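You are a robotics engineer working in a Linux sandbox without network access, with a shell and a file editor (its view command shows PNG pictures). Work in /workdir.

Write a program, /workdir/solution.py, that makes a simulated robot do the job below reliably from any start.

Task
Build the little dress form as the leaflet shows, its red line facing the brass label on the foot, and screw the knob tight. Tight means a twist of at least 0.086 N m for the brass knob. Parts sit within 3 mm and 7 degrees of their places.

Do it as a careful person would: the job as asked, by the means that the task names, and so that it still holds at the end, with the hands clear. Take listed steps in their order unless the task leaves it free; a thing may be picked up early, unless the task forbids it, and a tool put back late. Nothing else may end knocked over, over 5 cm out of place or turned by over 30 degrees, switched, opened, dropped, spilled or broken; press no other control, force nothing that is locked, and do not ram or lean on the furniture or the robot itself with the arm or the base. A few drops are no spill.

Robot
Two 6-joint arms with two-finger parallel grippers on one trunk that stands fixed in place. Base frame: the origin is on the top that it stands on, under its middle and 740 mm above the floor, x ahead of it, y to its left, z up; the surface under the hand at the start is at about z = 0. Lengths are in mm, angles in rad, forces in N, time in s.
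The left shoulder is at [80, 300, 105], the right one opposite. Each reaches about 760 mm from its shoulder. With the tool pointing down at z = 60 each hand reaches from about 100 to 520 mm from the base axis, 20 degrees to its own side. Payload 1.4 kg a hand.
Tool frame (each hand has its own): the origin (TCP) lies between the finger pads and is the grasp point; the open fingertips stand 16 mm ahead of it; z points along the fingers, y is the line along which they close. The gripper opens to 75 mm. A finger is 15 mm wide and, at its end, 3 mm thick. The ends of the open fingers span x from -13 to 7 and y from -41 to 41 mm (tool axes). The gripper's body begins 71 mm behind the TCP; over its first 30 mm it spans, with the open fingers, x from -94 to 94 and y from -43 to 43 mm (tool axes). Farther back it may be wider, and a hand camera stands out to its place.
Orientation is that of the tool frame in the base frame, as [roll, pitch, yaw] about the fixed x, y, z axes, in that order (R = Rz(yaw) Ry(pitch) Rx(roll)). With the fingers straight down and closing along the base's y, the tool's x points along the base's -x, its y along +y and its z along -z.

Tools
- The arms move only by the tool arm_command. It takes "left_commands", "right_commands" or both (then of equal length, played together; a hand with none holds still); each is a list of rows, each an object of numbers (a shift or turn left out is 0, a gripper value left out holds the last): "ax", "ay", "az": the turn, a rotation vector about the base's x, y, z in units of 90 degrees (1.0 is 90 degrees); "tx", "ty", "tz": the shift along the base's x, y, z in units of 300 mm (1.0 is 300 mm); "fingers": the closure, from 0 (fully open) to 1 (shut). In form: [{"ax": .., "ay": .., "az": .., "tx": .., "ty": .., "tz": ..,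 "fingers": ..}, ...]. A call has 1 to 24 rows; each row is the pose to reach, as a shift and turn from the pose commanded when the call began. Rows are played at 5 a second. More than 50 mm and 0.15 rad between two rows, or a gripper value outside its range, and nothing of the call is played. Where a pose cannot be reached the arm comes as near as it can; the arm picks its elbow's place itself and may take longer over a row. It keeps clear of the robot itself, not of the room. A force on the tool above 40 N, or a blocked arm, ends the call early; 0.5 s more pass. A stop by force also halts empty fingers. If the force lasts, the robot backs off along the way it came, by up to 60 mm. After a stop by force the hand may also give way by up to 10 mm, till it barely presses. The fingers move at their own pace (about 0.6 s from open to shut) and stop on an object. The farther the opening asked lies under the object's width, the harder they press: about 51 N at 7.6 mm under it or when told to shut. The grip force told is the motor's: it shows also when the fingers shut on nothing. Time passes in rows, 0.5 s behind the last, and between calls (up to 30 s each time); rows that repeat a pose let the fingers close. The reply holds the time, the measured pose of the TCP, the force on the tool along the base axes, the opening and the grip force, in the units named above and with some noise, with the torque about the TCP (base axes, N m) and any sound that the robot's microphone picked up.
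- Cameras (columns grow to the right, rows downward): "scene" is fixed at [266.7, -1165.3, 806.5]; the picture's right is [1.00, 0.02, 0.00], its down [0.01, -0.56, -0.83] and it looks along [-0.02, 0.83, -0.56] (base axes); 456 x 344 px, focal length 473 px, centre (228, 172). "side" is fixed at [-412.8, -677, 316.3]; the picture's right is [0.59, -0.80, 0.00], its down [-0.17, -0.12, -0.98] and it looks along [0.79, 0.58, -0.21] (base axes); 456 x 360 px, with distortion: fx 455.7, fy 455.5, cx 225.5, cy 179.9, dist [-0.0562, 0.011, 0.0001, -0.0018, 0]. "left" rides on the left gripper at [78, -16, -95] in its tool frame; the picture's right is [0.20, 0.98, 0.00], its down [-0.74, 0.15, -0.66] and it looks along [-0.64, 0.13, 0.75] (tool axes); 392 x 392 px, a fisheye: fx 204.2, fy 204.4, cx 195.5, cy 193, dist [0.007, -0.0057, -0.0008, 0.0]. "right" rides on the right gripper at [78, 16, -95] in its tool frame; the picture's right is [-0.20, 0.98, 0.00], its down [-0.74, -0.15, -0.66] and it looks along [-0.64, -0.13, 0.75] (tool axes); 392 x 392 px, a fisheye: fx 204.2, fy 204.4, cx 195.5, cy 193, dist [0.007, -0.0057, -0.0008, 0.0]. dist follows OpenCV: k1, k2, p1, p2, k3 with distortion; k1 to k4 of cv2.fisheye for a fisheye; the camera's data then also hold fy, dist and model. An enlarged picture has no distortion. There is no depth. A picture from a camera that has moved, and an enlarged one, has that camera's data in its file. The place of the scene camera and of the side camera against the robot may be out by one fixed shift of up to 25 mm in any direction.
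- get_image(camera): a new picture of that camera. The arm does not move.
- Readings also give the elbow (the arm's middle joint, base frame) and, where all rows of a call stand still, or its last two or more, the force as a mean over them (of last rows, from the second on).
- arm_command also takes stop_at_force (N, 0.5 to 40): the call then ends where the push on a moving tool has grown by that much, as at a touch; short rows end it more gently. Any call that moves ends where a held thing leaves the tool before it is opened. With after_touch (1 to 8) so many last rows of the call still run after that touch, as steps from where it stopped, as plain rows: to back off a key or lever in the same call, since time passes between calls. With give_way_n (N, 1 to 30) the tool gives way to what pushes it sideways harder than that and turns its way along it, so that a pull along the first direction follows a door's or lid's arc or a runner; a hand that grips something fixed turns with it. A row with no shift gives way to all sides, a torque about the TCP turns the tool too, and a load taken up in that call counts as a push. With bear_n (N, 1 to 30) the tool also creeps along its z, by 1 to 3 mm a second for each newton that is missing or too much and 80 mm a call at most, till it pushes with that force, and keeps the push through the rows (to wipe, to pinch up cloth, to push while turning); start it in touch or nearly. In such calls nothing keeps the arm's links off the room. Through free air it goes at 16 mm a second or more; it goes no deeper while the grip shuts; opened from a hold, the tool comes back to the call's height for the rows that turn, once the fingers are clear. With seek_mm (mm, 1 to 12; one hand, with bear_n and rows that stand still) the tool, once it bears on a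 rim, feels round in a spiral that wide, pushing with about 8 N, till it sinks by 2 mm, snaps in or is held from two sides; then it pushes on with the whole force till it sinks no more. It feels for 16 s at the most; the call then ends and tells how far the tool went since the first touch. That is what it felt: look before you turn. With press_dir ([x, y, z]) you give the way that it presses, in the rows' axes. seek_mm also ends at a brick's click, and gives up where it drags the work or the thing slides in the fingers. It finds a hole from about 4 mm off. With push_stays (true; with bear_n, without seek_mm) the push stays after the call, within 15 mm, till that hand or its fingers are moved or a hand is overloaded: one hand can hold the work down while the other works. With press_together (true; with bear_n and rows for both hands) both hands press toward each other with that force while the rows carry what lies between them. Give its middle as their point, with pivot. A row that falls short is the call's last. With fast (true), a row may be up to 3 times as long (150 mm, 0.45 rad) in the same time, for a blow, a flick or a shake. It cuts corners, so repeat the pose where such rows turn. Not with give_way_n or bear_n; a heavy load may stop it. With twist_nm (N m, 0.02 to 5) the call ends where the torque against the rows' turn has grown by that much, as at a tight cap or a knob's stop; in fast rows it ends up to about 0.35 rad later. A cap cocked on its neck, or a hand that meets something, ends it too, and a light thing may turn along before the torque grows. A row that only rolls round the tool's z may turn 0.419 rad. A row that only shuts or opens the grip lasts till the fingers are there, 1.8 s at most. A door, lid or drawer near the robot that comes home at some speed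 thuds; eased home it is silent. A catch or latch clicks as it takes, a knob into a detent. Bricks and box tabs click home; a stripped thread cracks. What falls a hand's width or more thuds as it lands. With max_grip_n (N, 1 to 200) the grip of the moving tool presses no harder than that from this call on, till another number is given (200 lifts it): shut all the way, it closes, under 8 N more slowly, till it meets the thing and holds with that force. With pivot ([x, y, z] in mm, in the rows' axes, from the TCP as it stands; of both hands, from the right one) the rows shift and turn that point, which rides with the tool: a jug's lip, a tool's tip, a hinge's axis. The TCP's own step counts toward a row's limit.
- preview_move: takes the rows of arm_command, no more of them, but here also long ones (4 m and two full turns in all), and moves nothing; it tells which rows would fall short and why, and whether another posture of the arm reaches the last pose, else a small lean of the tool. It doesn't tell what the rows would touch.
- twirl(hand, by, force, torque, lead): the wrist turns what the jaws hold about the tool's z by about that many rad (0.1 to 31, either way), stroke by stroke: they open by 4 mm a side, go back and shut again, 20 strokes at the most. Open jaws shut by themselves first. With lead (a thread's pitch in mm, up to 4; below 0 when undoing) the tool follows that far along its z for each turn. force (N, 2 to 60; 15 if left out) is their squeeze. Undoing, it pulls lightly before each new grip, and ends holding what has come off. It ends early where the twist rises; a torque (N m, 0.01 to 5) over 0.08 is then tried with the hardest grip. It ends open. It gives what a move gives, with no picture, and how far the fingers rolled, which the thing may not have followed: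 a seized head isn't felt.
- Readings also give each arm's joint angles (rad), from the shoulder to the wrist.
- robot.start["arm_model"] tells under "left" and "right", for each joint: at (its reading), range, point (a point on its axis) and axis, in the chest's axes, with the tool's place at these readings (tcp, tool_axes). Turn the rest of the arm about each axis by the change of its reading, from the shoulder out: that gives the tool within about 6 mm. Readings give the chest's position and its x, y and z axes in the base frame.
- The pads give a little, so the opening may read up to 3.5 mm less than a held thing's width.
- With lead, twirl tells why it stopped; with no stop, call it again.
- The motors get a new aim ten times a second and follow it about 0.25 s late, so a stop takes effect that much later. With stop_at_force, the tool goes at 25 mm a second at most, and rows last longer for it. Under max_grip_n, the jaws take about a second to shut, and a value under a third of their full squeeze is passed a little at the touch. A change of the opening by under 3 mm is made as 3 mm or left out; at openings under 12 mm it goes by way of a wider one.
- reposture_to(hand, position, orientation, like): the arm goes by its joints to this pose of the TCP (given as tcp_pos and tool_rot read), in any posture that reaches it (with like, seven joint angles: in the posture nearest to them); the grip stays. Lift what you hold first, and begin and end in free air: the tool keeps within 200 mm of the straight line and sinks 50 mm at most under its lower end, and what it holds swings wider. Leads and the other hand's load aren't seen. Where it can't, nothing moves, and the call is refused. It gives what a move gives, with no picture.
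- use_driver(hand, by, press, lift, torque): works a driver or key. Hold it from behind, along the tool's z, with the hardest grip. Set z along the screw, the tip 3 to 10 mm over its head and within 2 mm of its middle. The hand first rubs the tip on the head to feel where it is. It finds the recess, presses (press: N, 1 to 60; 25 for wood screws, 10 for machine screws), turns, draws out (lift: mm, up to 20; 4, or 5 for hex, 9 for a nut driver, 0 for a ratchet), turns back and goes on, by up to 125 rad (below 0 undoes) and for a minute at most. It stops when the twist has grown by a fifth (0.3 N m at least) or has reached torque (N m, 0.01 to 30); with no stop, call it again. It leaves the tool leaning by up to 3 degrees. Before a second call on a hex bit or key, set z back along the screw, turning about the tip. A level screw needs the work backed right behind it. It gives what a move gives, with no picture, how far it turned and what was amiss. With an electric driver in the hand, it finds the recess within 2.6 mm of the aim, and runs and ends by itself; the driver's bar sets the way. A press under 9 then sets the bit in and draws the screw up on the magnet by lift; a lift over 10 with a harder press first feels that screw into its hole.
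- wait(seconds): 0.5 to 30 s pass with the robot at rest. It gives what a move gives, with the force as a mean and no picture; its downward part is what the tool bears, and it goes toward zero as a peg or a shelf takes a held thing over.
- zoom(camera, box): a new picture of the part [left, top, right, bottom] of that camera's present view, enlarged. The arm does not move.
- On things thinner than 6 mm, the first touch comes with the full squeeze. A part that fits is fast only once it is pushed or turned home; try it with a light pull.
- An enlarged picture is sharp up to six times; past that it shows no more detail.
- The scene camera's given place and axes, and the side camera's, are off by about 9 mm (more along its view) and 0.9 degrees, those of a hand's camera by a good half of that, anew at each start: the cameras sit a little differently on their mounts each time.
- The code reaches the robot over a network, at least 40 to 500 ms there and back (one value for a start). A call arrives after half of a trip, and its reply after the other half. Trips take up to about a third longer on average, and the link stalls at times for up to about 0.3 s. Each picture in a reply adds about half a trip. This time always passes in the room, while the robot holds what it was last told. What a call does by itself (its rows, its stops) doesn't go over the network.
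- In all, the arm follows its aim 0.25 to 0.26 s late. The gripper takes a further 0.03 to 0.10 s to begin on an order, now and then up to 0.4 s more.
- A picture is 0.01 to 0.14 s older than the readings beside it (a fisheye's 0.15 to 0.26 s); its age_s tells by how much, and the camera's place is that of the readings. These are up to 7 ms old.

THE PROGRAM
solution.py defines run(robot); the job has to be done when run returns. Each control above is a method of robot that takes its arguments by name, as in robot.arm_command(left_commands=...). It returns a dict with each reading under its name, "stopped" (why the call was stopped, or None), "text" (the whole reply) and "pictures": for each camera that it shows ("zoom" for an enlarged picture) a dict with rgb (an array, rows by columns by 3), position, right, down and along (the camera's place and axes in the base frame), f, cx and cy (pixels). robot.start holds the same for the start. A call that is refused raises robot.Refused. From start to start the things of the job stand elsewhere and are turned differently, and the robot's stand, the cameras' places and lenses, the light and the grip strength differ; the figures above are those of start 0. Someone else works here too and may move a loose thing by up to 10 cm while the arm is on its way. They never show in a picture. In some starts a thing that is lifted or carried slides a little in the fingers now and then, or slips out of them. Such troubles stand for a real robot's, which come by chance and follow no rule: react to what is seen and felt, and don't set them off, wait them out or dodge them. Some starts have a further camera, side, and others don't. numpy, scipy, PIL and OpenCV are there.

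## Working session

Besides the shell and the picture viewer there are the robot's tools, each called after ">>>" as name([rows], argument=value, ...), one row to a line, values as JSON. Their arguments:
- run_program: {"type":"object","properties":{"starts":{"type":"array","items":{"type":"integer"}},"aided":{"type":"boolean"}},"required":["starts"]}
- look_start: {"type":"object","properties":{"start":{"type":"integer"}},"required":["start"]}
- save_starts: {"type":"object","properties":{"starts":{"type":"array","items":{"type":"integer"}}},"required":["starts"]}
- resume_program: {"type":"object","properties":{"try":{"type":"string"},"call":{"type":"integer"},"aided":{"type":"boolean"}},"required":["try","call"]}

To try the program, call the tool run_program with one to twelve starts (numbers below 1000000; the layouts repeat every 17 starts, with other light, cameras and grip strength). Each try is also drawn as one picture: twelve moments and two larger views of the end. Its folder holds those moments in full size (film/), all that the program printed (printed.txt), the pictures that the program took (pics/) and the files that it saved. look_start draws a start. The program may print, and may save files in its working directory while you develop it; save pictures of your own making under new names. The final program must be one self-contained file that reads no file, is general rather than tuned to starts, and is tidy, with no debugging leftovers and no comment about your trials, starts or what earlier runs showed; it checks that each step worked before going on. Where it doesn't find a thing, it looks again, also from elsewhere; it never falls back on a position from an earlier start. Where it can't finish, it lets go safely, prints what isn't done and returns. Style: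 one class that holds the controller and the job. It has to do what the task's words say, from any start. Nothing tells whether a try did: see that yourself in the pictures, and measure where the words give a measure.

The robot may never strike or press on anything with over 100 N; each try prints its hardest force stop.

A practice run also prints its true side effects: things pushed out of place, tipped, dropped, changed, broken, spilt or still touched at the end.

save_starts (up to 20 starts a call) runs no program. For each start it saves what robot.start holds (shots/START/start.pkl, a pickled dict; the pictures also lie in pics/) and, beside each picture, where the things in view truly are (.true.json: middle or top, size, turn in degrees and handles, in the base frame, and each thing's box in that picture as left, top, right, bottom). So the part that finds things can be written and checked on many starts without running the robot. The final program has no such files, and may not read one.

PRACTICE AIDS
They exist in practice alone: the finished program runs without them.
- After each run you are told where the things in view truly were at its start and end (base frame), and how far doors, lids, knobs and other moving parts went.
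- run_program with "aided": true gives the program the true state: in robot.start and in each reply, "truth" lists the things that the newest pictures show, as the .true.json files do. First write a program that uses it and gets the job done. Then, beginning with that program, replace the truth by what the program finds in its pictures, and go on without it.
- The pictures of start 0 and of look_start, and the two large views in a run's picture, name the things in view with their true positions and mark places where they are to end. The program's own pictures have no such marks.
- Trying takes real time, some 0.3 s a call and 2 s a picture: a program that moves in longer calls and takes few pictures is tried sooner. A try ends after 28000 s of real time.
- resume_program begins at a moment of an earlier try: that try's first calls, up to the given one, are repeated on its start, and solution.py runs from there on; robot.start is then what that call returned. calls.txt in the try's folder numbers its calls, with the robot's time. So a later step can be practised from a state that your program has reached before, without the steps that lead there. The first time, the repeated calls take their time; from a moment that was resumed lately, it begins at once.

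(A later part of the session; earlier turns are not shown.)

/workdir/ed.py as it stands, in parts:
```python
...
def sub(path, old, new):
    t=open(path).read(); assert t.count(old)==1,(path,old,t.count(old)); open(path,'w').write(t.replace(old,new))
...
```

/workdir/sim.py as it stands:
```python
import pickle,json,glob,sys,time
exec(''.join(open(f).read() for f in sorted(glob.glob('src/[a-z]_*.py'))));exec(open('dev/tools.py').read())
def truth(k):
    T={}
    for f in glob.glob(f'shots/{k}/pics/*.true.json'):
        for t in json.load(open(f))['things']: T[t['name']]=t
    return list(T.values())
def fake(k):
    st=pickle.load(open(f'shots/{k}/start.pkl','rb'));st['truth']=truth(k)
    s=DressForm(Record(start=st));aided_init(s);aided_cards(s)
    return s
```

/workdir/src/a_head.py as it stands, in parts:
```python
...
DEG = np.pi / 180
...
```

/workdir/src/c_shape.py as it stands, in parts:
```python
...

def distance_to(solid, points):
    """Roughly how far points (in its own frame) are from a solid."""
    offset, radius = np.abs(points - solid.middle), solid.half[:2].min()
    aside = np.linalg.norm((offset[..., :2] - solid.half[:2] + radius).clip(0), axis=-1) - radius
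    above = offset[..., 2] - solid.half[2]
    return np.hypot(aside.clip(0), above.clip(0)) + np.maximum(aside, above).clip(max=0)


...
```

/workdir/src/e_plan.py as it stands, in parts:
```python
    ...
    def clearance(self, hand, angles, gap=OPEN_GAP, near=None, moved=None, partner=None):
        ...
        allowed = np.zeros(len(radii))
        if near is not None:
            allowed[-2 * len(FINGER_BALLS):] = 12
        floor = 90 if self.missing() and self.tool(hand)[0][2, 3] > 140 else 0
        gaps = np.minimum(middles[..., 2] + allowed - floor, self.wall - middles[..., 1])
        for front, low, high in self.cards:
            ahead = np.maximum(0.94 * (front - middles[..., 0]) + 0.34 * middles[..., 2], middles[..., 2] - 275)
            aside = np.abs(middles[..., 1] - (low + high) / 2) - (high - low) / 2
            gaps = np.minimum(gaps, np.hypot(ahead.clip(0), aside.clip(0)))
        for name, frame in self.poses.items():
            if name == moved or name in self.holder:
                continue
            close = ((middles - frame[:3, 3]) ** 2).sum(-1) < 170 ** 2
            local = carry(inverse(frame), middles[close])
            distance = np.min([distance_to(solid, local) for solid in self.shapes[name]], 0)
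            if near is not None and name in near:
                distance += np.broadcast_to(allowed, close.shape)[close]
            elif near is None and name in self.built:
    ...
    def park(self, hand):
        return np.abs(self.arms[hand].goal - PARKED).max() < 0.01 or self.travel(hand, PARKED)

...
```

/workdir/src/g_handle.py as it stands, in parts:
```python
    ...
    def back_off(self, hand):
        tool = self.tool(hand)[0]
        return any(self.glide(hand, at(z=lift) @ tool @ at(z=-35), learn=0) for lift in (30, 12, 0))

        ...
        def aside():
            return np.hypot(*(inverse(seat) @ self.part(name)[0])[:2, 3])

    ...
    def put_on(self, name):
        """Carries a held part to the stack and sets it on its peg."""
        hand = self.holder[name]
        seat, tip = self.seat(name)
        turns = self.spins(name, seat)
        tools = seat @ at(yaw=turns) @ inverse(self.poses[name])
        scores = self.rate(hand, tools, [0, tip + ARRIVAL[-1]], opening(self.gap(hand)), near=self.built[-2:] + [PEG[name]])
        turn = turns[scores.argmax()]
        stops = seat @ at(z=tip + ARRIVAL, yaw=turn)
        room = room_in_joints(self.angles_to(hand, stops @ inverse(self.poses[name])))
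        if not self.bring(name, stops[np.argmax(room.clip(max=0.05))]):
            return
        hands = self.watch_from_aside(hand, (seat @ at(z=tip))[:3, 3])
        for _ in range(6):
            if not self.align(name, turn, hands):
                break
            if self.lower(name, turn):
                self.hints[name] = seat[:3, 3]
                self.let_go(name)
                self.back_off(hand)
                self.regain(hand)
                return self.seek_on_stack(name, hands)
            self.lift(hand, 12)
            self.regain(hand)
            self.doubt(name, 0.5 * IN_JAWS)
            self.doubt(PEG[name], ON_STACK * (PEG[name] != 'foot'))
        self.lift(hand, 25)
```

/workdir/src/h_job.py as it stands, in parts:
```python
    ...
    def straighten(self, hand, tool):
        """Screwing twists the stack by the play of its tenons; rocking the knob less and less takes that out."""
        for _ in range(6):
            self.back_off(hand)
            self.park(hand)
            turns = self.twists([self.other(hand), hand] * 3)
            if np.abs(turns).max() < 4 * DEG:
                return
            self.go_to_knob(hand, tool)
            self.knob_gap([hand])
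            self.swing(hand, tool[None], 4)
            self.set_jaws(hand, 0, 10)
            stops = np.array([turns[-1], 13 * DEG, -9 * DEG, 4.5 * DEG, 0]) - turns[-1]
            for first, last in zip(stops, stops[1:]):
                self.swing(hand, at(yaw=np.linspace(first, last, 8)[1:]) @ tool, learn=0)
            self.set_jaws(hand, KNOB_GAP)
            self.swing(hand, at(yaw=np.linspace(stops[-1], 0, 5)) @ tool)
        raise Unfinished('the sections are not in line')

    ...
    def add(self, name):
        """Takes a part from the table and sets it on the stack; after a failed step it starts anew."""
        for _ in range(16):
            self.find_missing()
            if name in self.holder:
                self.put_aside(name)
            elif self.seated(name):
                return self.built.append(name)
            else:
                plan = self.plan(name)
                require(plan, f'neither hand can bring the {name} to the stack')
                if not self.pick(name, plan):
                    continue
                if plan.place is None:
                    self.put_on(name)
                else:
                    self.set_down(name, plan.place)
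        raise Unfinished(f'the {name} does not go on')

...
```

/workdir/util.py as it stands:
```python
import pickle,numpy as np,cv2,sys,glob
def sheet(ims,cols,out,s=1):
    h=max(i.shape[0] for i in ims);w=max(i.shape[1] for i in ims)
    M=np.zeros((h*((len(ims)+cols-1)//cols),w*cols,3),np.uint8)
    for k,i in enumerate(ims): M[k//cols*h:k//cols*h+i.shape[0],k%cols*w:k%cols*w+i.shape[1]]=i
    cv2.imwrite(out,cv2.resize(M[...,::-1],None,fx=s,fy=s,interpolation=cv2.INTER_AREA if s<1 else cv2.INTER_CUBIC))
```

```bash
cd /workdir && cat dev/tools.py dev/trace.py dev/full.py ed.py sh.py
```

```text
import pickle
np.set_printoptions(precision=2, suppress=True, linewidth=200)
LONG={'iron foot':'foot','felt ring':'ring','turned sleeve':'sleeve','oval plate':'plate','neck disc':'disc','brass knob':'knob'}
def short(n): return LONG.get(n,n.split()[0])
def truth_pose(t):
    T=at(*t['centre'],yaw=t['yaw']*DEG)
    if t['name']=='brass knob': return T@at(yaw=-90*DEG)@at(roll=90*DEG)@at(z=-14)
    T[2,3]=0;return T
def save(name,rgb): cv2.imwrite(name+'.png',rgb[...,::-1])
def drawn(pic,fits,scale=2):
    im=cv2.resize(pic.rgb,None,fx=scale,fy=scale,interpolation=cv2.INTER_CUBIC)
    for f in fits:
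        if f is None: continue
        for u,w in zip(f.edges.pixel,f.trust):
            cv2.circle(im,tuple(np.round(((u+.5)*scale-.5)*16).astype(int).tolist()),14,(0,255,0) if w>.4 else (255,0,255),-1,cv2.LINE_AA,4)
    return im
def aided_init(s):
    for t in s.robot.start['truth']:
        n=short(t['name'])
        if n in ORDER: s.believe(n,truth_pose(t),[1.5,1.5,.05,.001,.001,.02] if n!='knob' else [1.5,.05,1.5,.001,.1,.001])
    for h,arm in s.arms.items():
        d=s.robot.start['pictures'][h];arm.table=np.median(log_colour(d['rgb'])[30:150,60:330].reshape(-1,3),0);arm.lens=as_picture(d,arm.table);del arm.lens.rgb,arm.lens.colour
def look_all(s,h,tag=None):
    pic=s.picture(h);F=[];out=[]
    for n in sorted(s.poses,key=lambda n:np.linalg.norm(s.in_view(n,h)[0][:3,3])/max(x.radius for x in s.shapes[n])):
        s.fit=None;r=s.measure(n,h,pic)
        if r is not None: F.append(s.fit);out.append('%s%s %.2f'%('' if r else '!',n,s.fit.quality if s.fit else -1))
    if tag: save(tag,drawn(pic,F));print(tag,' '.join(out))
    return pic
def goto(s,h,T,**k):
    q=s.angles_to(h,T)
    if room_in_joints(q)<.02: return False
    return s.follow(h,[q],**k)
def line(s,h,T,**k):
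    q=s.line_to(h,T)
    if room_in_joints(q).min()<.02: print('unreachable line',h,T[:3,3],q[-1]);return False
    return s.follow(h,q,**k)
def calib(s):
    for h in SIDES:
        s.regain(h);g=SIDES[h];look_all(s,h)
        for i,(p,yaw,tilt) in enumerate([((330,300,230),0,25),((350,150,220),-50,30),((350,380,220),40,30),((300,120,200),-20,15),((380,280,200),-80,45),((300,330,250),0,30)]):
            goto(s,h,at(p[0],p[1]*g,p[2])@pointing(yaw*DEG*g,tilt*DEG));look_all(s,h)
def box(s,n,pad=6):
    P=np.vstack([x.points for x in s.shapes[n]]);lo,hi=P.min(0)-pad,P.max(0)+pad
    return carry(s.part(n)[0],np.array([[x,y,z] for x in(lo[0],hi[0]) for y in(lo[1],hi[1]) for z in(lo[2],hi[2])]))
def hold(s,h,n,spread=(1,1,1,.02,.02,.03)):
    tool,jt=s.tool(h);part,jp=s.part(n);rel=inverse(tool)@part
    s.believe(n,rel,spread,jp-adjoint(inverse(rel))@jt);s.holder[n]=h
def letgo(s,n,spread=(1,1,1,.01,.01,.03)):
    part,jp=s.part(n);s.believe(n,part,spread,jp);del s.holder[n]
def aided_cards(s):
    s.cards=[]
    for t in s.robot.start['truth']:
        if t['size'][0]>200:
            w=t['size'][0]/2
            for a in np.linspace(-w,w,5)[:-1]:
                P=carry(at(*t['centre'],yaw=t['yaw']*DEG),np.array([[a,-t['size'][1]/2,0],[a+w/2,-t['size'][1]/2,0]]));s.cards.append((P[:,0].min(),P[:,1].min(),P[:,1].max()))

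import time
LOG=open('log.txt','w',buffering=1)
VIEWS=open('views.pkl','wb')
def log(*a): print(*a,file=LOG)
class Counted:
    def __init__(s,robot): s._r=robot;s.calls=0;s.start=robot.start;s.Refused=robot.Refused
    def __getattr__(s,k):
        def f(**a):
            s.calls+=1;return getattr(s._r,k)(**a)
        return f
SKIP=('robot','reading','last','fits','tried','shapes','finger','palm','line','views','older','used')
class Traced(DressForm):
    def __init__(s,robot):
        super().__init__(Counted(robot))
        if 'STATE' in globals():
            import base64,zlib
            s.robot.calls,d=pickle.loads(zlib.decompress(base64.b64decode(STATE)));s.__dict__.update(d)
    def mark(s):
        import zlib
        open('state%d.pkl'%s.robot.calls,'wb').write(zlib.compress(pickle.dumps((s.robot.calls,{k:v for k,v in s.__dict__.items() if k not in SKIP}))));return '#%d'%s.robot.calls
    depth=0;shots=0;keep=True;fits=[];last=None;line=[]
    def say(s,*a):
        s.flush();log('%6.0f'%s.reading['clock'],' '*s.depth+' '.join(str(x) for x in a))
    def flush(s,keep=0):
        if s.last is not None: s.last.fits,s.last.line=s.fits,s.line;s.older=s.older+[s.last]
        s.last=None;s.fits=[];s.line=[]
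        while len(s.older)>keep:
            p=s.older[0];s.older=s.older[1:]
            if s.keep: cv2.imwrite('p%03d.jpg'%p.shot,drawn(p,p.fits)[...,::-1],[1,88])
            log('      ',' '*s.depth+'p%03d'%p.shot,' '.join(p.line))
    older=[]
    def picture(s,hand,points=None):
        s.flush(1);s.shots+=1;s.last=super().picture(hand,points);s.last.shot=s.shots;s.last.call=s.robot.calls;s.line=[hand[0]];return s.last
    def match(s,*a):
        f=super().match(*a);s.tried.append(f);return f
    tried=[];record=True
    def measure(s,name,hand,picture,least=0.55,shape=None):
        s.tried=[];s.used=None;s.jumped=False
        if s.record:
            frame,J=s.in_view(name,hand);ids={id(x):(n,i) for n,v in s.shapes.items() for i,x in enumerate(v) if n!='stud'};ids[id(s.finger)]='finger';ids[id(s.palm)]='palm'
            rec=(picture.call,name,shape,hand,name in s.holder,frame,J@s.cov@J.T,[(ids[id(x)],b.astype(np.float32),g) for x,b,g in s.blockers(hand,name)],s.arms[hand].table,s.leeway(name))
        s.inside=True;r=super().measure(name,hand,picture,least,shape);s.inside=False
        f=s.used or max([f for f in s.tried if f],key=lambda f:f.quality,default=None)
        if f and s.record and picture.lens is None: pickle.dump(rec+(f.quality,f.change),VIEWS);VIEWS.flush()
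        if f:
            if picture is s.last: s.fits=[g for g in s.fits if getattr(g,'name',0)!=name]+[f]
            else: picture.fits=[g for g in picture.fits if getattr(g,'name',0)!=name]+[f]
            f.name=name;(s.line if picture is s.last else picture.line).append('%s%s %.2f'%({True:'~' if s.jumped else '',False:'!',None:'?'}[r],(shape or name)[:4],f.quality))
        return r
    inside=False
    def doubt(s,name,spread):
        s.jumped=s.inside;super().doubt(name,spread)
    def absorb(s,fit,J):
        s.used=fit;super().absorb(fit,J)
    def take_reading(s,reply):
        super().take_reading(reply)
        if reply.get('stopped'): s.say('STOPPED',reply['stopped'])
        if 'out of reach' in reply['text']: s.say('OUT OF REACH')
        for l in reply['text'].split('\n'):
            if 'sound' in l.lower() or 'heard' in l.lower(): s.say('SOUND',l[:150])
    def rel(s,name):
        return (step_of(inverse(s.seat(name)[0])@s.part(name)[0]@at(yaw=0 if name not in ROUND+('plate',) else -np.round(yaw_of(inverse(s.seat(name)[0])@s.part(name)[0])/(15*DEG))*15*DEG))*[1,1,1,57.3,57.3,57.3])
    def watch(s,name,hands):
        r=super().watch(name,hands);s.say('watch',r,s.rel(name),'F',s.reading[hands[0]+'_contact_force']);return r
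    def seek_on_stack(s,name,hands):
        super().seek_on_stack(name,hands);s.say('seated',name in s.poses and s.seated(name),name in s.poses and s.rel(name))
    def set_jaws(s,hand,gap,force=200):
        r=super().set_jaws(hand,gap,force)
        if force<100: s.say('gap',s.gap(hand),s.reading[hand+'_finger_force'])
        return r
    def press(s,hand,*a,**k):
        r=super().press(hand,*a,**k);n=[n for n in s.holder if s.holder[n]==hand];s.say('press',a[1:],k or '','%.1f'%r,n and 'foot' in s.poses and s.rel(n[0]),'F',s.reading[hand+'_contact_force']);return r
    def glide(s,hand,tool,pace=15.,**k):
        r=super().glide(hand,tool,pace,**k);n=[n for n in s.holder if s.holder[n]==hand]
        if pace==3 or not r: s.say('glide',r,n and 'foot' in s.poses and s.rel(n[0]),'F',s.reading[hand+'_contact_force'])
        return r
    def plan(s,name):
        m=s.mark();p=super().plan(name)
        s.say('plan',name,m,s.poses[name][:3,3],p and '%s tilt %d w %.0f score %.2f'%(p.hand,180-tilt_of(p.grip)/DEG,p.width,p.score),p and p.place is not None and p.place[:2,3]);return p
def traced(name,always):
    f=getattr(DressForm,name)
    def g(s,*a,**k):
        if always: s.say(name,*[x for x in a if isinstance(x,str)],s.mark());s.depth+=1
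        r=f(s,*a,**k)
        if always: s.depth-=1
        if r is False or (r is None and name in('viewpoint','route')): s.say(name,'FAILED',*[x for x in a if isinstance(x,str)])
        return r
    setattr(Traced,name,g)
for n in 'pick set_down put_on lose survey screw'.split():
    if hasattr(DressForm,n): traced(n,True)
for n in 'move settle align lower still_held take_view route confirm'.split():
    if hasattr(DressForm,n): traced(n,False)
def logged(name,fmt):
    f=getattr(DressForm,name)
    def g(s,*a,**k):
        r=f(s,*a,**k);x=fmt(s,r,a,k)
        if x: s.say(name,*x)
        return r
    setattr(Traced,name,g)
logged('knob_gap',lambda s,r,a,k:['%.2f'%r,s.poses['knob'][:3,3],len(a[0])])
logged('twists',lambda s,r,a,k:[r/DEG,'foot %.1f'%(yaw_of(s.poses['foot'])/DEG),(inverse(s.poses['foot'])@s.poses['shoulder'])[:2,3]])
logged('swing',lambda s,r,a,k:'twist_nm' in k and [r,s.reading[a[0]+'_wrist_torque'],s.reading[a[0]+'_contact_force'],s.mark()])
traced('straighten',True)
def _fit_anew(s,name,spot,hand,picture):
    s.tried=[];t=DressForm.fit_anew(s,name,spot,hand,picture)
    if t.quality>.5: s.fits.append(t.fit)
    s.line.append('<%s %d,%d q%.2f f%.1f%s>'%(name[:4],*spot,t.quality,t.front,'' if t.clear else '?'));return t
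Traced.fit_anew=_fit_anew
logged('map_table',lambda s,r,a,k:[s.wall,np.array(s.cards).tolist()])
_move=Traced.move
def _move2(s,hand,goal,pace=40.):
    r=_move(s,hand,goal,pace)
    if r:
        e=s.arms[hand].errors;d=(true_tool(hand,s.arms[hand].angles,e)-true_tool(hand,goal,e))[:3,3]
        if np.linalg.norm(d)>7: s.say('arrive',hand,d)
    return r
Traced.move=_move2

def truths(s):
    return {short(t['name']):t for cam in ('scene',) for t in s.robot.get_image(camera=cam).get('truth',[])}
class Full(Traced):
    def lose(s,name):
        t=truths(s).get(name);s.say('TRUE',name,'held' if name in s.holder else '',s.part(name)[0][:3,3],t and (t['centre'],t['yaw'],'tilt',t['tilt']));super().lose(name)
def run(robot):
    s=Full(robot);t=time.process_time()
    for step in (s.build,s.withdraw):
        try: step()
        except (Unfinished,robot.Refused) as e: print('NOT DONE',e);s.say('NOT DONE',e)
    s.say('end',s.mark(),'cpu %d'%(time.process_time()-t))
import re
def sub(path, old, new):
    t=open(path).read(); assert t.count(old)==1,(path,old,t.count(old)); open(path,'w').write(t.replace(old,new))
def method(path,name,new):
    t=open(path).read()
    m=re.search(r'    def %s\(.*?(?=\n    def |\n    @static|\n    # ---|\Z)'%name,t,re.S);assert m,name
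    open(path,'w').write(t[:m.start()]+(new.strip('\n')+'\n' if new else '')+t[m.end()+(not new):])
A,B,C,D,E,F,G,H='src/a_head.py src/b_math.py src/c_shape.py src/d_core.py src/e_plan.py src/f_find.py src/g_handle.py src/h_job.py'.split()
import sys,glob,cv2
from util import sheet
ims=[];d=None
for a in sys.argv[1:]:
    if '_' in a: d='runs/%03d_start%s'%(int(a.split('_')[0]),a.split('_')[1])
    else: ims.append(cv2.imread('%s/p%03d.jpg'%(d,int(a)))[...,::-1])
sheet(ims,min(3,len(ims)) if len(ims)!=4 else 2,'v/a.png',0.66 if len(ims)>2 else 1)
```

```bash
cd /workdir && ./mk dev/tools.py dev/trace.py dev/full.py && python -c "import ast;ast.parse(open('solution.py').read())"
```

```text
(no output)
```

>>> run_program(starts=[1,3,4,12], aided=true)

```text
start 1: the program ran to its end; ended at 1355 s after 744 calls; force stops 0; side effects: none; picture: runs/036_start1/film.png
truly, at the start (base frame, mm): iron foot middle [261.0, 35.0, 42.0], turned -140.0 degrees; felt ring middle [528.0, 95.0, 9.0], turned -1.0 degrees; turned sleeve middle [250.0, 184.0, 18.0], turned -48.0 degrees; oval plate middle [228.0, -146.0, 11.0], turned -134.0 degrees; seat section middle [381.0, 430.0, 18.0], turned -6.0 degrees; hip section middle [471.0, -51.0, 19.0], turned 40.0 degrees; waist section middle [434.0, 177.0, 18.0], turned -107.0 degrees; midriff section middle [152.0, -297.0, 18.0], turned 78.0 degrees; bust section middle [328.0, 192.0, 20.0], turned 77.0 degrees; shoulder section middle [419.0, 68.0, 36.0], turned 152.0 degrees; neck section middle [242.0, 334.0, 9.0], turned 20.0 degrees; neck disc middle [392.0, 361.0, 5.0], turned -14.0 degrees; brass knob middle [381.0, -77.0, 11.0], turned 53.0 degrees; leaflet middle [633.0, 379.0, 133.0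], turned -85.0 degrees; figure card middle [649.0, -138.0, 120.0], turned -99.0 degrees
truly, at the end (base frame, mm): iron foot middle [174.0, 75.0, 42.0], turned -133.0 degrees; felt ring middle [174.0, 75.0, 29.0], turned 42.0 degrees; turned sleeve middle [174.0, 75.0, 56.0], turned -69.0 degrees; oval plate middle [174.0, 75.0, 85.0], turned -134.0 degrees; seat section middle [175.0, 74.0, 104.0], turned -134.0 degrees; hip section middle [175.0, 74.0, 131.0], turned -134.0 degrees; waist section middle [174.0, 75.0, 158.0], turned -134.0 degrees; midriff section middle [173.0, 77.0, 184.0], turned -135.0 degrees; bust section middle [172.0, 78.0, 212.0], turned -135.0 degrees; shoulder section middle [172.0, 77.0, 258.0], turned -135.0 degrees; neck section middle [174.0, 75.0, 262.0], turned -88.0 degrees; neck disc middle [523.0, 366.0, 5.0], turned -153.0 degrees; brass knob middle [381.0, -77.0, 11.0], turned 53.0 degrees
NOT DONE neither hand can bring the disc to the stack

start 3: the program ran to its end; ended at 1839 s after 1155 calls; force stops 0; side effects: none; picture: runs/036_start3/film.png
truly, at the start (base frame, mm): iron foot middle [221.0, 195.0, 42.0], turned -150.0 degrees; felt ring middle [489.0, 79.0, 9.0], turned -88.0 degrees; turned sleeve middle [468.0, 207.0, 18.0], turned 9.0 degrees; oval plate middle [223.0, 24.0, 11.0], turned 8.0 degrees; seat section middle [257.0, 469.0, 18.0], turned 86.0 degrees; hip section middle [421.0, -103.0, 19.0], turned -77.0 degrees; waist section middle [398.0, 93.0, 18.0], turned -102.0 degrees; midriff section middle [161.0, -173.0, 18.0], turned -85.0 degrees; bust section middle [379.0, 211.0, 20.0], turned -117.0 degrees; shoulder section middle [280.0, -279.0, 36.0],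 turned 5.0 degrees; neck section middle [552.0, 155.0, 9.0], turned 63.0 degrees; neck disc middle [305.0, 336.0, 5.0], turned -30.0 degrees; brass knob middle [308.0, 18.0, 11.0], turned 32.0 degrees; leaflet middle [665.0, 429.0, 133.0], turned -90.0 degrees; figure card middle [652.0, -71.0, 120.0], turned -96.0 degrees
truly, at the end (base frame, mm): iron foot middle [221.0, 195.0, 42.0], turned -151.0 degrees; felt ring middle [222.0, 195.0, 29.0], turned -59.0 degrees; turned sleeve middle [222.0, 196.0, 56.0], turned 0.0 degrees; oval plate middle [221.0, 195.0, 85.0], turned 29.0 degrees; seat section middle [222.0, 193.0, 104.0], turned -150.0 degrees; hip section middle [222.0, 193.0, 131.0], turned -152.0 degrees; waist section middle [221.0, 194.0, 158.0], turned -151.0 degrees; midriff section middle [220.0, 196.0, 184.0], turned -151.0 degrees; bust section middle [220.0, 197.0, 212.0], turned -151.0 degrees; shoulder section middle [220.0, 197.0, 258.0], turned -150.0 degrees; neck section middle [220.0, 195.0, 262.0], turned 43.0 degrees; neck disc middle [221.0, 195.0, 276.0], turned -15.0 degrees; brass knob middle [221.0, 195.0, 295.0], turned 118.0 degrees
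NOT DONE the sections are not in line

start 4: the program ran to its end; ended at 1562 s after 943 calls; force stops 0; side effects: none; picture: runs/036_start4/film.png
truly, at the start (base frame, mm): iron foot middle [407.0, 90.0, 42.0], turned 19.0 degrees; felt ring middle [147.0, 117.0, 9.0], turned -154.0 degrees; turned sleeve middle [151.0, 285.0, 18.0], turned 150.0 degrees; oval plate middle [277.0, -310.0, 11.0], turned -59.0 degrees; seat section middle [306.0, 466.0, 18.0], turned -7.0 degrees; hip section middle [422.0, -250.0, 19.0], turned 178.0 degrees; waist section middle [314.0, 335.0, 18.0], turned 41.0 degrees; midriff section middle [267.0, -198.0, 18.0], turned 110.0 degrees; bust section middle [255.0, 191.0, 20.0], turned -88.0 degrees; shoulder section middle [281.0, -68.0, 36.0], turned -16.0 degrees; neck section middle [236.0, 18.0, 9.0], turned 104.0 degrees; neck disc middle [121.0, 450.0, 5.0], turned 112.0 degrees; brass knob middle [181.0, -111.0, 11.0], turned -153.0 degrees; leaflet middle [613.0, 392.0, 133.0], turned -88.0 degrees; figure card middle [625.0, -128.0, 120.0], turned -90.0 degrees
truly, at the end (base frame, mm): iron foot middle [407.0, 90.0, 42.0], turned 19.0 degrees; felt ring middle [407.0, 90.0, 29.0], turned -174.0 degrees; turned sleeve middle [407.0, 90.0, 56.0], turned -162.0 degrees; oval plate middle [407.0, 90.0, 85.0], turned 22.0 degrees; seat section middle [406.0, 92.0, 104.0], turned 22.0 degrees; hip section middle [406.0, 92.0, 131.0], turned 20.0 degrees; waist section middle [406.0, 91.0, 158.0], turned 19.0 degrees; midriff section middle [407.0, 90.0, 184.0], turned 19.0 degrees; bust section middle [407.0, 88.0, 212.0], turned 19.0 degrees; shoulder section middle [407.0, 89.0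, 258.0], turned 18.0 degrees; neck section middle [406.0, 91.0, 262.0], turned 139.0 degrees; neck disc middle [406.0, 91.0, 276.0], turned 15.0 degrees; brass knob middle [406.0, 91.0, 295.0], turned -142.0 degrees

start 12: the program ran to its end; ended at 1452 s after 917 calls; force stops 0; side effects: none; picture: runs/036_start12/film.png
truly, at the start (base frame, mm): iron foot middle [184.0, -38.0, 42.0], turned 40.0 degrees; felt ring middle [399.0, -31.0, 9.0], turned 1.0 degrees; turned sleeve middle [241.0, 135.0, 18.0], turned 38.0 degrees; oval plate middle [31.0, -118.0, 11.0], turned 101.0 degrees; seat section middle [241.0, 423.0, 18.0], turned -95.0 degrees; hip section middle [177.0, -370.0, 19.0], turned 145.0 degrees; waist section middle [340.0, 207.0, 18.0], turned -132.0 degrees; midriff section middle [362.0, -274.0, 18.0], turned 52.0 degrees; bust section middle [335.0, 328.0, 20.0], turned -118.0 degrees; shoulder section middle [204.0, -184.0, 36.0], turned 9.0 degrees; neck section middle [105.0, 144.0, 9.0], turned -83.0 degrees; neck disc middle [334.0, 96.0, 5.0], turned 69.0 degrees; brass knob middle [386.0, -115.0, 11.0], turned 68.0 degrees; leaflet middle [559.0, 320.0, 133.0], turned -90.0 degrees; figure card middle [567.0, -195.0, 120.0], turned -92.0 degrees
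truly, at the end (base frame, mm): iron foot middle [184.0, -38.0, 42.0], turned 40.0 degrees; turned sleeve middle [184.0, -38.0, 56.0], turned 27.0 degrees; oval plate middle [184.0, -38.0, 85.0], turned -138.0 degrees; seat section middle [183.0, -37.0, 104.0], turned 41.0 degrees; hip section middle [183.0, -37.0, 131.0], turned 39.0 degrees; waist section middle [183.0, -37.0, 158.0], turned 39.0 degrees; midriff section middle [185.0, -39.0, 184.0], turned 39.0 degrees; bust section middle [186.0, -40.0, 212.0], turned 39.0 degrees; shoulder section middle [186.0, -39.0, 258.0], turned 39.0 degrees; neck section middle [185.0, -38.0, 262.0], turned -116.0 degrees; neck disc middle [185.0, -37.0, 276.0], turned 78.0 degrees; brass knob middle [185.0, -38.0, 295.0], turned 81.0 degrees
```

```bash
cd /workdir && ./lg 36 1 | tail -40; ./lg 36 3 | tail -60
```

```text
  1075  move FAILED right
  1091  gap 50.2 27.4
  1093 put_on shoulder #618
  1093  move FAILED right
  1093  move FAILED right
  1109  watch True [-0.48 -1.02 29.09  3.26 -0.67  0.37] F [0.9, -1.2, -1.8]
  1126  press (2, 2)  5.6 [ 1.37 -0.5  10.1   0.13 -0.34  0.25] F [-0.5, 2.7, 1.5]
  1130  press (2, 2)  4.3 [ 0.56  0.05 12.56  0.12 -0.3  -0.18] F [0.7, 1.7, 0.4]
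  1130  watch True [ 0.08 -0.26 12.35  0.09 -0.31 -0.26] F [0.7, 1.7, 0.4]
  1133  press (3, 2)  7.8 [ 0.13 -0.63  4.59  0.09 -0.24 -0.22] F [1.0, 1.9, 1.4]
  1134  press (2, 3)  4.0 [ 0.15 -0.76  0.62 -0.03 -0.06 -0.18] F [-0.6, 1.9, 1.3]
  1139  seated True [ 0.54 -0.01 -0.02  0.46 -0.25 -0.73]
  1139 plan neck #645 [249.38 336.78  -0.01] left tilt 42 w 29 score 0.90 False
  1139 pick neck #645
  1167  gap 25.5 27.5
  1169 put_on neck #659
  1185  watch True [-0.95  1.17 66.74  0.15  0.48 -0.15] F [0.1, 0.7, -2.6]
  1192  press (2, 2)  5.1 [-0.33 -0.25 42.43 -0.09  0.26  0.3 ] F [0.5, -0.7, 2.4]
  1192  watch True [-0.13  0.13 42.72 -0.01 -0.04 -0.12] F [0.5, -0.7, 2.4]
  1195  press (3, 2)  8.0 [-0.52 -0.57 34.69 -0.07  0.08 -0.16] F [-0.1, -0.4, 1.7]
  1197  press (6, 3)  18.0 [-0.3  -0.41 16.65 -0.11  0.13 -0.21] F [0.2, 0.4, 1.4]
  1199  press (6, 3)  16.7 [-0.28 -0.34 -0.03  0.06  0.09 -0.21] F [1.4, -0.1, 0.5]
  1204  seated True [-0.07  0.66  0.03  0.03  0.2   0.33]
  1204 plan disc #680 [400.86 365.71  -0.01] left tilt 42 w 31 score 0.97 False
  1204 pick disc #680
  1230  gap 27.8 27.5
  1232 put_on disc #693
  1234  STOPPED stopped in row 5 (left hand): the held thing left the tool; the commanded pose is now the measured one
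  1234  SOUND heard: thud
  1236  move FAILED left
  1244  TRUE disc held [182.84  76.08 316.87] ([523.0, 366.0, 5.0], -153.0, 'tilt', 0)
  1244  lose disc #700
  1247  still_held FAILED disc
  1249 arrive right [-4.67  2.79  7.38]
  1261 seated False False
  1314 seated False False
  1333 arrive right [ 3.1  -6.15  9.  ]
  1345 plan disc #741 [535.   372.28   0.  ] None None
  1345 NOT DONE neither hand can bring the disc to the stack
  1355 end #744 cpu 83
  1460  knob_gap 1.05 [214.56 199.31 281.37] 2
  1464  gap 21.1 28.1
  1469  swing True [0.03, -0.04, 0.03] [0.6, -3.2, -1.1] #952
  1475  knob_gap 0.76 [214.37 199.34 281.08] 2
  1480  gap 21.1 27.1
  1484  swing True [0.01, -0.01, 0.05] [0.6, -1.9, 0.5] #959
  1491  knob_gap 0.56 [214.3  199.25 280.87] 2
  1495  gap 21.0 27.8
  1500  swing True [0.01, -0.08, 0.06] [1.3, -2.4, -0.9] #966
  1507  knob_gap 0.22 [214.29 199.32 280.53] 2
  1511  gap 21.2 27.2
  1518  swing True [-0.02, -0.03, 0.1] [-0.9, -2.1, 0.5] #973
  1525  knob_gap 0.21 [215.48 199.24 280.49] 2
  1529  gap 20.7 26.7
  1536  swing True [-0.01, -0.09, 0.13] [1.6, -3.3, -0.7] #980
  1542  knob_gap 0.21 [215.89 199.48 280.46] 2
  1547  gap 20.7 28.6
  1549  STOPPED stopped in row 5 (right hand): the torque grew by the amount asked; the commanded pose is now the measured on
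  1550  swing False [0.02, -0.04, 0.13] [0.3, 1.1, -0.3] #988
  1554  knob_gap 0.19 [216.34 199.18 280.43] 2
  1558  gap 20.7 28.1
  1560  STOPPED stopped in row 5 (right hand): the torque grew by the amount asked; the commanded pose is now the measured on
  1561  swing False [0.03, -0.06, 0.07] [0.7, 0.7, 1.2] #997
  1567 straighten right #1000
  1575  arrive right [-3.88  4.93  5.63]
  1575  take_view FAILED left
  1585  twists [-1.52 -4.11 -5.94 -6.22 -8.48 -8.28 -9.72] foot -150.3 [2.08 2.91]
  1592  knob_gap 0.24 [216.61 199.12 280.57] 1
  1594  knob_gap 0.47 [216.48 199.23 280.87] 1
  1599  gap 21.0 12.5
  1619  arrive right [-7.01  2.17  5.  ]
  1619  take_view FAILED left
  1626  twists [ 3.43  0.8  -1.21 -1.36 -4.6  -2.97 -2.4 ] foot -150.6 [1.79 2.98]
  1633  knob_gap 0.11 [216.66 199.24 280.62] 1
  1635  knob_gap 0.26 [216.65 199.54 280.86] 1
  1639  gap 21.3 13.3
  1659  arrive right [-4.    3.94  9.37]
  1663  arrive left [ 5.03 16.87 -7.34]
  1674  twists [-1.48 -0.93 -3.47 -0.68 -4.09  0.17 -0.93] foot -150.1 [1.96 3.05]
  1682  knob_gap 0.06 [216.82 199.71 280.72] 1
  1684  knob_gap 0.08 [216.72 199.95 280.81] 1
  1688  gap 21.4 12.3
  1708  take_view FAILED left
  1716  twists [-1.38 -1.75 -4.26 -2.29 -3.74  2.69 -0.97] foot -149.3 [2.62 3.81]
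  1723  knob_gap 0.06 [216.73 199.91 280.82] 1
  1725  knob_gap 0.34 [216.79 200.2  281.17] 1
  1730  gap 21.4 12.4
  1750  take_view FAILED left
  1758  twists [-2.43 -2.32 -4.86 -2.49 -4.15 -0.63 -2.37] foot -148.9 [3.72 3.29]
  1766  knob_gap 0.20 [216.75 199.94 281.02] 1
  1767  knob_gap 0.35 [216.92 199.88 281.28] 1
  1772  gap 21.4 11.7
  1792  take_view FAILED left
  1800  twists [-2.81 -1.26 -4.28 -1.02 -3.24  1.21 -0.89] foot -148.1 [3.01 1.41]
  1808  knob_gap -0.03 [216.39 199.74 280.98] 1
  1810  knob_gap 0.25 [216.61 200.1  281.33] 1
  1814  gap 21.4 10.9
  1827  NOT DONE the sections are not in line
  1839  arrive right [-6.06  2.6   8.42]
  1839  end #1155 cpu 110
```

View /workdir/runs/036_start1/film.png

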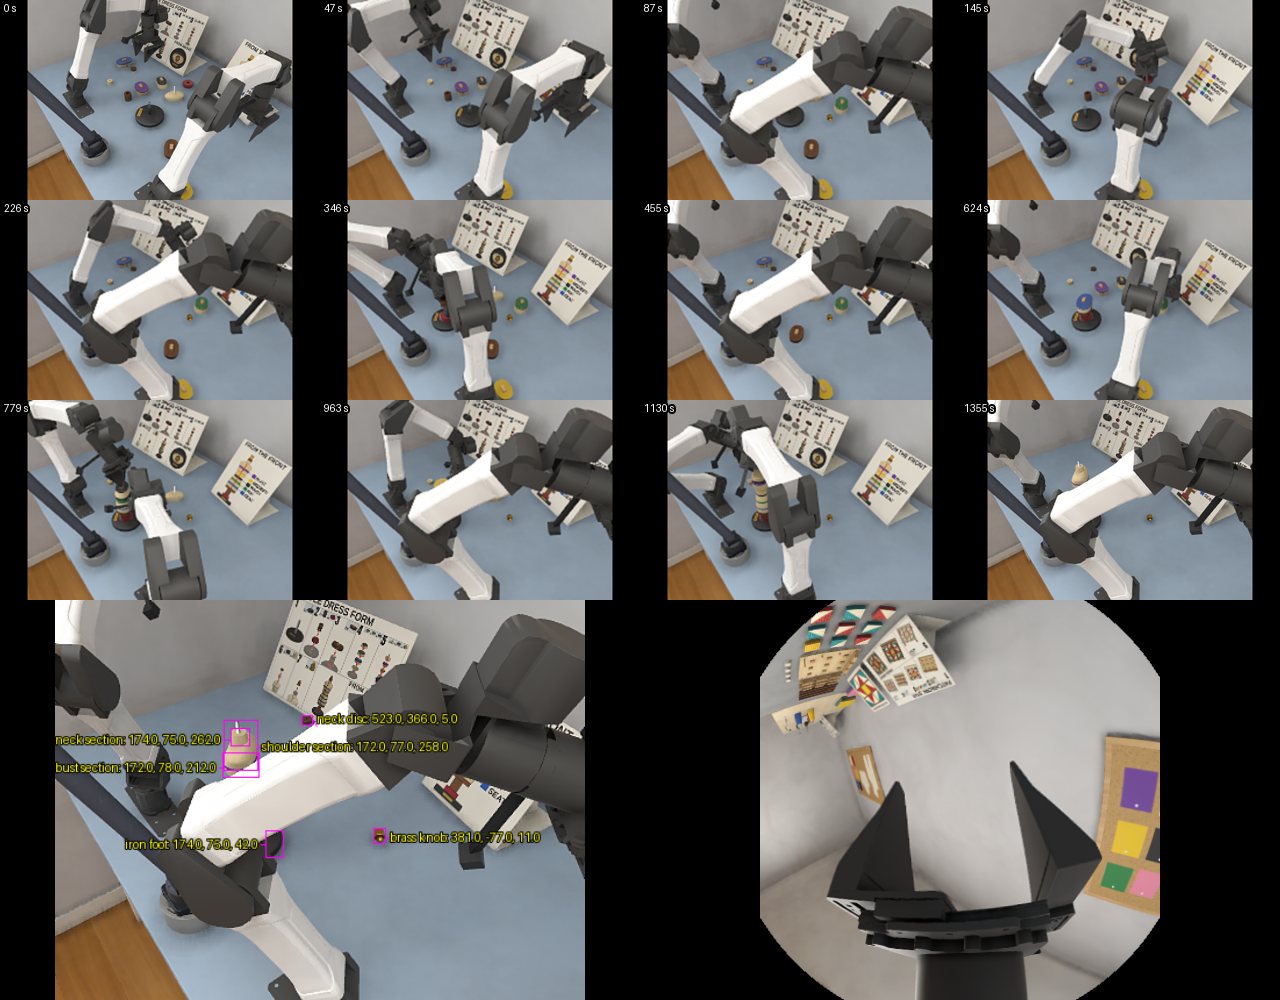

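```bash
cd /workdir && cat t15.py; ./lg 36 1 'map_table|TRUE|SOUND|lose|FAILED' | head -40; for k in 3 4 12; do echo $k; W=170 ./lg 36 $k 'TRUE|SOUND|lose|lower|align|take_view|twists|NOT'; done; W=170; for k in 1 2 3 4 6 7 10 12; do W=170 ./lg 35 $k 'TRUE|left the tool'; done
```

```text
import sys
exec(open('sim.py').read())
class Dry(DressForm):
    def send(s,hand,aims,fingers=None,**o):
        arm=s.arms[hand];arm.aim=aims[-1];arm.angles=aims[-1]-np.where(arm.heading>0,arm.lag[1],arm.lag[0]);s.calls+=1
        if 'twist_nm' in o:
            s.strokes+=1;s.reading[hand+'_wrist_torque']=[0,0,0.3*(s.strokes>5)]
        return True
    def regain(s,hand): a=s.arms[hand];a.aim=a.goal=a.angles
    def press(s,hand,direction,rows,force):
        a=s.arms[hand];d=min(rows*3,6 if rows==2 and force==2 else 99)
        n=[n for n in s.holder if s.holder[n]==hand]
        if n and direction is not DOWN: d=min(d,(inverse(s.seat(n[0])[0])@s.part(n[0])[0])[2,3]+.1)
        if rows==2 and force==2: d=5
        if direction is DOWN: d=7.9
        q=s.angles_to(hand,at(*d*direction)@s.tool(hand)[0]);a.angles=a.goal=a.aim=q;return d
    def picture(s,hand,points=None): s.pics+=1
    def measure(s,*a,**k): return True
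    def review(s,*a): return True
    def close_on(s,hand,width): s.reading[hand+'_finger_gap']=width-2;s.reading[hand+'_finger_force']=30;return True
    def close_on_felt(s,hand): return s.close_on(hand,50)
    def set_jaws(s,hand,gap,force=200): s.reading[hand+'_finger_gap']=max(gap,20 if force<100 else 0);return True
    def plan(s,name):
        p=super().plan(name);s.log.append('%s%s:%.2f'%(name[:3],'' if p is None else p.hand[0]+('>' if p.place is not None else ''),p.score if p else 0));return p
    def move(s,hand,goal,pace=40.):
        r=super().move(hand,goal,pace)
        if not r and room_in_joints(goal)>.01: s.log.append('noroute-'+sys._getframe(1).f_code.co_name)
        return r
    def watch_from_aside(s,*a):
        r=super().watch_from_aside(*a)
        if len(r)<2: s.log.append('NOWATCH')
        else:
            u,v=[s.tool(h,True)[0][:3,3]-a[1] for h in r];s.log.append('(%d %d %d)'%(np.linalg.norm(v),np.arcsin(unit(v)[2])/DEG,np.arccos(unit(u[:2])@unit(v[:2]))/DEG))
        return r
    def twists(s,hand): super().twists(hand);s.tw+=1;return np.full(7,0.2 if s.tw==1 else 0)
for k in map(int,sys.argv[1:]):
    st=pickle.load(open(f'shots/{k}/start.pkl','rb'));st['truth']=truth(k)
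    s=Dry(Record(start=st));aided_init(s);aided_cards(s);s.wall=680;s.calls=s.pics=s.strokes=s.tw=0;s.log=[];t=time.time()
    for f in (s.build,s.withdraw):
        try: f()
        except Unfinished as e: s.log.append('NOT DONE '+str(e))
    print(k,s.calls,s.pics,'%ds'%(time.time()-t),' '.join(s.log),flush=True)
    87  map_table 681 [[559, -252, -165], [568, -168, -84], [580, -87, -3], [556, 165, 255], [550, 252, 342], [541, 339, 429]
   129  align FAILED ring
   164  move FAILED left
   198  TRUE foot  [272.36  36.78   0.07] ([174.0, 75.0, 42.0], -133.0, 'tilt', 0)
   198  lose foot #120
   329  move FAILED right
   424  SOUND heard: thud
   426  move FAILED right
   430  TRUE plate held [183.87  77.22 110.88] ([227.0, -57.0, 11.0], -139.0, 'tilt', 0)
   430  lose plate #259
   433  still_held FAILED plate
   563  route FAILED right
   563  move FAILED right
   728  move FAILED right
   816  move FAILED right
   816  move FAILED right
   834  move FAILED right
   834  move FAILED right
   860  move FAILED right
   968  move FAILED left
   989  move FAILED left
  1075  move FAILED right
  1075  move FAILED right
  1093  move FAILED right
  1093  move FAILED right
  1234  SOUND heard: thud
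  1236  move FAILED left
  1244  TRUE disc held [182.84  76.08 316.87] ([523.0, 366.0, 5.0], -153.0, 'tilt', 0)
  1244  lose disc #700
  1247  still_held FAILED disc
3
  1575  take_view FAILED left
  1585  twists [-1.52 -4.11 -5.94 -6.22 -8.48 -8.28 -9.72] foot -150.3 [2.08 2.91]
  1619  take_view FAILED left
  1626  twists [ 3.43  0.8  -1.21 -1.36 -4.6  -2.97 -2.4 ] foot -150.6 [1.79 2.98]
  1674  twists [-1.48 -0.93 -3.47 -0.68 -4.09  0.17 -0.93] foot -150.1 [1.96 3.05]
  1708  take_view FAILED left
  1716  twists [-1.38 -1.75 -4.26 -2.29 -3.74  2.69 -0.97] foot -149.3 [2.62 3.81]
  1750  take_view FAILED left
  1758  twists [-2.43 -2.32 -4.86 -2.49 -4.15 -0.63 -2.37] foot -148.9 [3.72 3.29]
  1792  take_view FAILED left
  1800  twists [-2.81 -1.26 -4.28 -1.02 -3.24  1.21 -0.89] foot -148.1 [3.01 1.41]
  1827  NOT DONE the sections are not in line
4
   975  lower FAILED disc
  1511  twists [ 0.37 -1.15 -3.91 -5.78 -7.5  -8.08 -9.86] foot 19.3 [-2.22 -0.35]
  1551  twists [ 3.04  3.68  1.49  1.24  1.6   0.58 -0.51] foot 18.9 [-2.59 -0.21]
12
    82  TRUE ring  [402.38 -33.07  -0.  ] ([482.0, -6.0, 9.0], -5.0, 'tilt', 0)
    82  lose ring #74
  1397  twists [ -2.34  -4.78  -7.3   -9.48 -11.43 -13.01 -15.7 ] foot 40.3 [-0.81 -1.95]
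  1441  twists [ 2.46  1.68 -0.62 -0.45 -0.45 -0.45 -1.01] foot 40.4 [-0.46 -2.24]
   108  STOPPED stopped in row 5 (left hand): the held thing left the tool; the commanded pose is now the measured one
  1253  TRUE neck  [268.66  41.15 254.24] ([114.0, 71.0, 13.0], 22.0, 'tilt', 94)
   390  STOPPED stopped in row 5 (right hand): the held thing left the tool; the commanded pose is now the measured one
   391  TRUE hip held [239.74  -0.91  44.86] ([234.0, -9.0, 19.0], 90.0, 'tilt', 0)
   526  TRUE waist  [464.78 280.54  -0.01] ([497.0, 365.0, 18.0], -81.0, 'tilt', 0)
   664  STOPPED stopped in row 18 (right hand): the held thing left the tool; the commanded pose is now the measured one
   668  TRUE midriff held [239.47 -90.73  41.83] ([239.0, -98.0, 18.0], 90.0, 'tilt', 0)
   369  TRUE seat held [213.8  203.87 123.75] ([222.0, 195.0, 142.0], -150.0, 'tilt', 1)
   383 TRUE bust  [376.16 219.45  -0.01] ([379.0, 211.0, 20.0], -117.0, 'tilt', 0)
   406 TRUE disc  [297.95 345.52  -0.01] ([305.0, 336.0, 5.0], -30.0, 'tilt', 0)
   440 TRUE knob  [314.73  32.58  10.78] ([308.0, 18.0, 11.0], 32.0, 'tilt', 90)
   457 TRUE knob  [312.99  32.33  10.8 ] ([308.0, 18.0, 11.0], 32.0, 'tilt', 90)
   556 TRUE knob  [314.42  32.85  10.78] ([308.0, 18.0, 11.0], 32.0, 'tilt', 90)
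   631 TRUE bust  [376.   219.71  -0.07] ([379.0, 211.0, 20.0], -117.0, 'tilt', 0)
   631 TRUE waist  [391.78 101.92  -0.03] ([398.0, 93.0, 18.0], -102.0, 'tilt', 0)
   681 TRUE waist  [392.41 101.71   0.02] ([398.0, 93.0, 18.0], -102.0, 'tilt', 0)
   681 TRUE knob  [314.93  32.66  10.78] ([308.0, 18.0, 11.0], 32.0, 'tilt', 90)
   686 TRUE bust  [376.01 219.76  -0.02] ([379.0, 211.0, 20.0], -117.0, 'tilt', 0)
   686 TRUE midriff  [ 157.6  -166.76   -0.04] ([161.0, -173.0, 18.0], -85.0, 'tilt', 0)
   728 TRUE knob  [309.33  43.4   10.79] ([308.0, 18.0, 11.0], 32.0, 'tilt', 90)
   782 TRUE bust  [376.39 219.27  -0.06] ([379.0, 211.0, 20.0], -117.0, 'tilt', 0)
   782 TRUE waist  [391.88 101.57  -0.02] ([398.0, 93.0, 18.0], -102.0, 'tilt', 0)
   782 TRUE knob  [314.37  32.13  10.81] ([308.0, 18.0, 11.0], 32.0, 'tilt', 90)
   782 TRUE disc  [298.16 345.57  -0.02] ([305.0, 336.0, 5.0], -30.0, 'tilt', 0)
    84  TRUE ring  [145.83 116.89  -0.  ] ([172.0, 56.0, 9.0], -157.0, 'tilt', 0)
   122  STOPPED stopped in row 3 (right hand): the held thing left the tool; the commanded pose is now the measured one
   242  TRUE ring  [407.67  89.81  20.09] ([486.0, 99.0, 25.0], 96.0, 'tilt', 90)
   103  STOPPED stopped in row 6 (right hand): the held thing left the tool; the commanded pose is now the measured one
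   147  STOPPED stopped in row 1 (left hand): the held thing left the tool; the commanded pose is now the measured one
   986  TRUE disc  [364.69 205.59  -0.01] ([307.0, 249.0, 5.0], 170.0, 'tilt', 0)
    92  TRUE ring held [138.42 128.57 109.06] ([282.0, -63.0, 9.0], -42.0, 'tilt', 0)
   493  STOPPED stopped in row 4 (left hand): the held thing left the tool; the commanded pose is now the measured one
   501  TRUE waist held [135.37 126.74 174.37] ([291.0, 266.0, 18.0], -77.0, 'tilt', 0)
    86  STOPPED stopped in row 5 (left hand): the held thing left the tool; the commanded pose is now the measured one
  1210  STOPPED stopped in row 12 (left hand): the held thing left the tool; the commanded pose is now the measured one
  1211  TRUE knob held [367.    91.04 227.48] ([196.0, 129.0, 11.0], 46.0, 'tilt', 90)
```

```bash
cd /workdir && cat > /tmp/e.py <<'E'
from ed import *
sub(E,"""            gaps = np.minimum(gaps, np.hypot(ahead.clip(0), aside.clip(0)))
""","""            gaps = np.minimum(gaps, corner_distance(ahead, aside) + allowed)
""")
sub(C,"""    above = offset[..., 2] - solid.half[2]
    return np.hypot(aside.clip(0), above.clip(0)) + np.maximum(aside, above).clip(max=0)
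""","""    return corner_distance(aside, offset[..., 2] - solid.half[2])
""")
sub(C,"""def distance_to(solid""","""def corner_distance(first, second):
    \"\"\"The distance from a square corner, given those from its two faces; negative inside.\"\"\"
    return np.hypot(first.clip(0), second.clip(0)) + np.maximum(first, second).clip(max=0)


def distance_to(solid""")
sub(H,"""        for _ in range(6):
            self.back_off(hand)
            self.park(hand)
""","""        for allowed in (4, 4.5, 5, 5.5, 6, 6):
            self.back_off(hand)
            self.park(hand)
""")
sub(H,"< 4 * DEG:","< allowed * DEG:")
sub(H,"                return self.built.append(name)\n","                self.built.append(name)\n                return\n")
E
PYTHONPATH=. python /tmp/e.py && ./mkr 36 1 741 dev/tools.py dev/trace.py dev/full.py; cat sim.py
```

```text
import pickle,json,glob,sys,time
exec(''.join(open(f).read() for f in sorted(glob.glob('src/[a-z]_*.py'))));exec(open('dev/tools.py').read())
def truth(k):
    T={}
    for f in glob.glob(f'shots/{k}/pics/*.true.json'):
        for t in json.load(open(f))['things']: T[t['name']]=t
    return list(T.values())
def fake(k):
    st=pickle.load(open(f'shots/{k}/start.pkl','rb'));st['truth']=truth(k)
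    s=DressForm(Record(start=st));aided_init(s);aided_cards(s)
    return s
```

>>> resume_program(try="036_start1", call=741, aided=true)

```text
start 1: the program ran to its end; ended at 2357 s after 495 calls; force stops 0; side effects: none; picture: runs/037_start1/film.png
truly, at the start (base frame, mm): iron foot middle [261.0, 35.0, 42.0], turned -140.0 degrees; felt ring middle [528.0, 95.0, 9.0], turned -1.0 degrees; turned sleeve middle [250.0, 184.0, 18.0], turned -48.0 degrees; oval plate middle [228.0, -146.0, 11.0], turned -134.0 degrees; seat section middle [381.0, 430.0, 18.0], turned -6.0 degrees; hip section middle [471.0, -51.0, 19.0], turned 40.0 degrees; waist section middle [434.0, 177.0, 18.0], turned -107.0 degrees; midriff section middle [152.0, -297.0, 18.0], turned 78.0 degrees; bust section middle [328.0, 192.0, 20.0], turned 77.0 degrees; shoulder section middle [419.0, 68.0, 36.0], turned 152.0 degrees; neck section middle [242.0, 334.0, 9.0], turned 20.0 degrees; neck disc middle [392.0, 361.0, 5.0], turned -14.0 degrees; brass knob middle [381.0, -77.0, 11.0], turned 53.0 degrees; leaflet middle [633.0, 379.0, 133.0], turned -85.0 degrees; figure card middle [649.0, -138.0, 120.0], turned -99.0 degrees
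truly, at the end (base frame, mm): iron foot middle [174.0, 75.0, 42.0], turned -133.0 degrees; felt ring middle [174.0, 75.0, 29.0], turned 41.0 degrees; turned sleeve middle [174.0, 75.0, 56.0], turned -71.0 degrees; oval plate middle [174.0, 75.0, 85.0], turned -134.0 degrees; seat section middle [175.0, 73.0, 104.0], turned -134.0 degrees; hip section middle [175.0, 73.0, 131.0], turned -136.0 degrees; waist section middle [174.0, 74.0, 158.0], turned -135.0 degrees; midriff section middle [173.0, 75.0, 184.0], turned -135.0 degrees; bust section middle [171.0, 76.0, 212.0], turned -136.0 degrees; shoulder section middle [172.0, 76.0, 258.0], turned -134.0 degrees; neck section middle [173.0, 74.0, 262.0], turned -87.0 degrees; neck disc middle [173.0, 74.0, 276.0], turned 168.0 degrees; brass knob middle [173.0, 74.0, 295.0], turned 84.0 degrees
```

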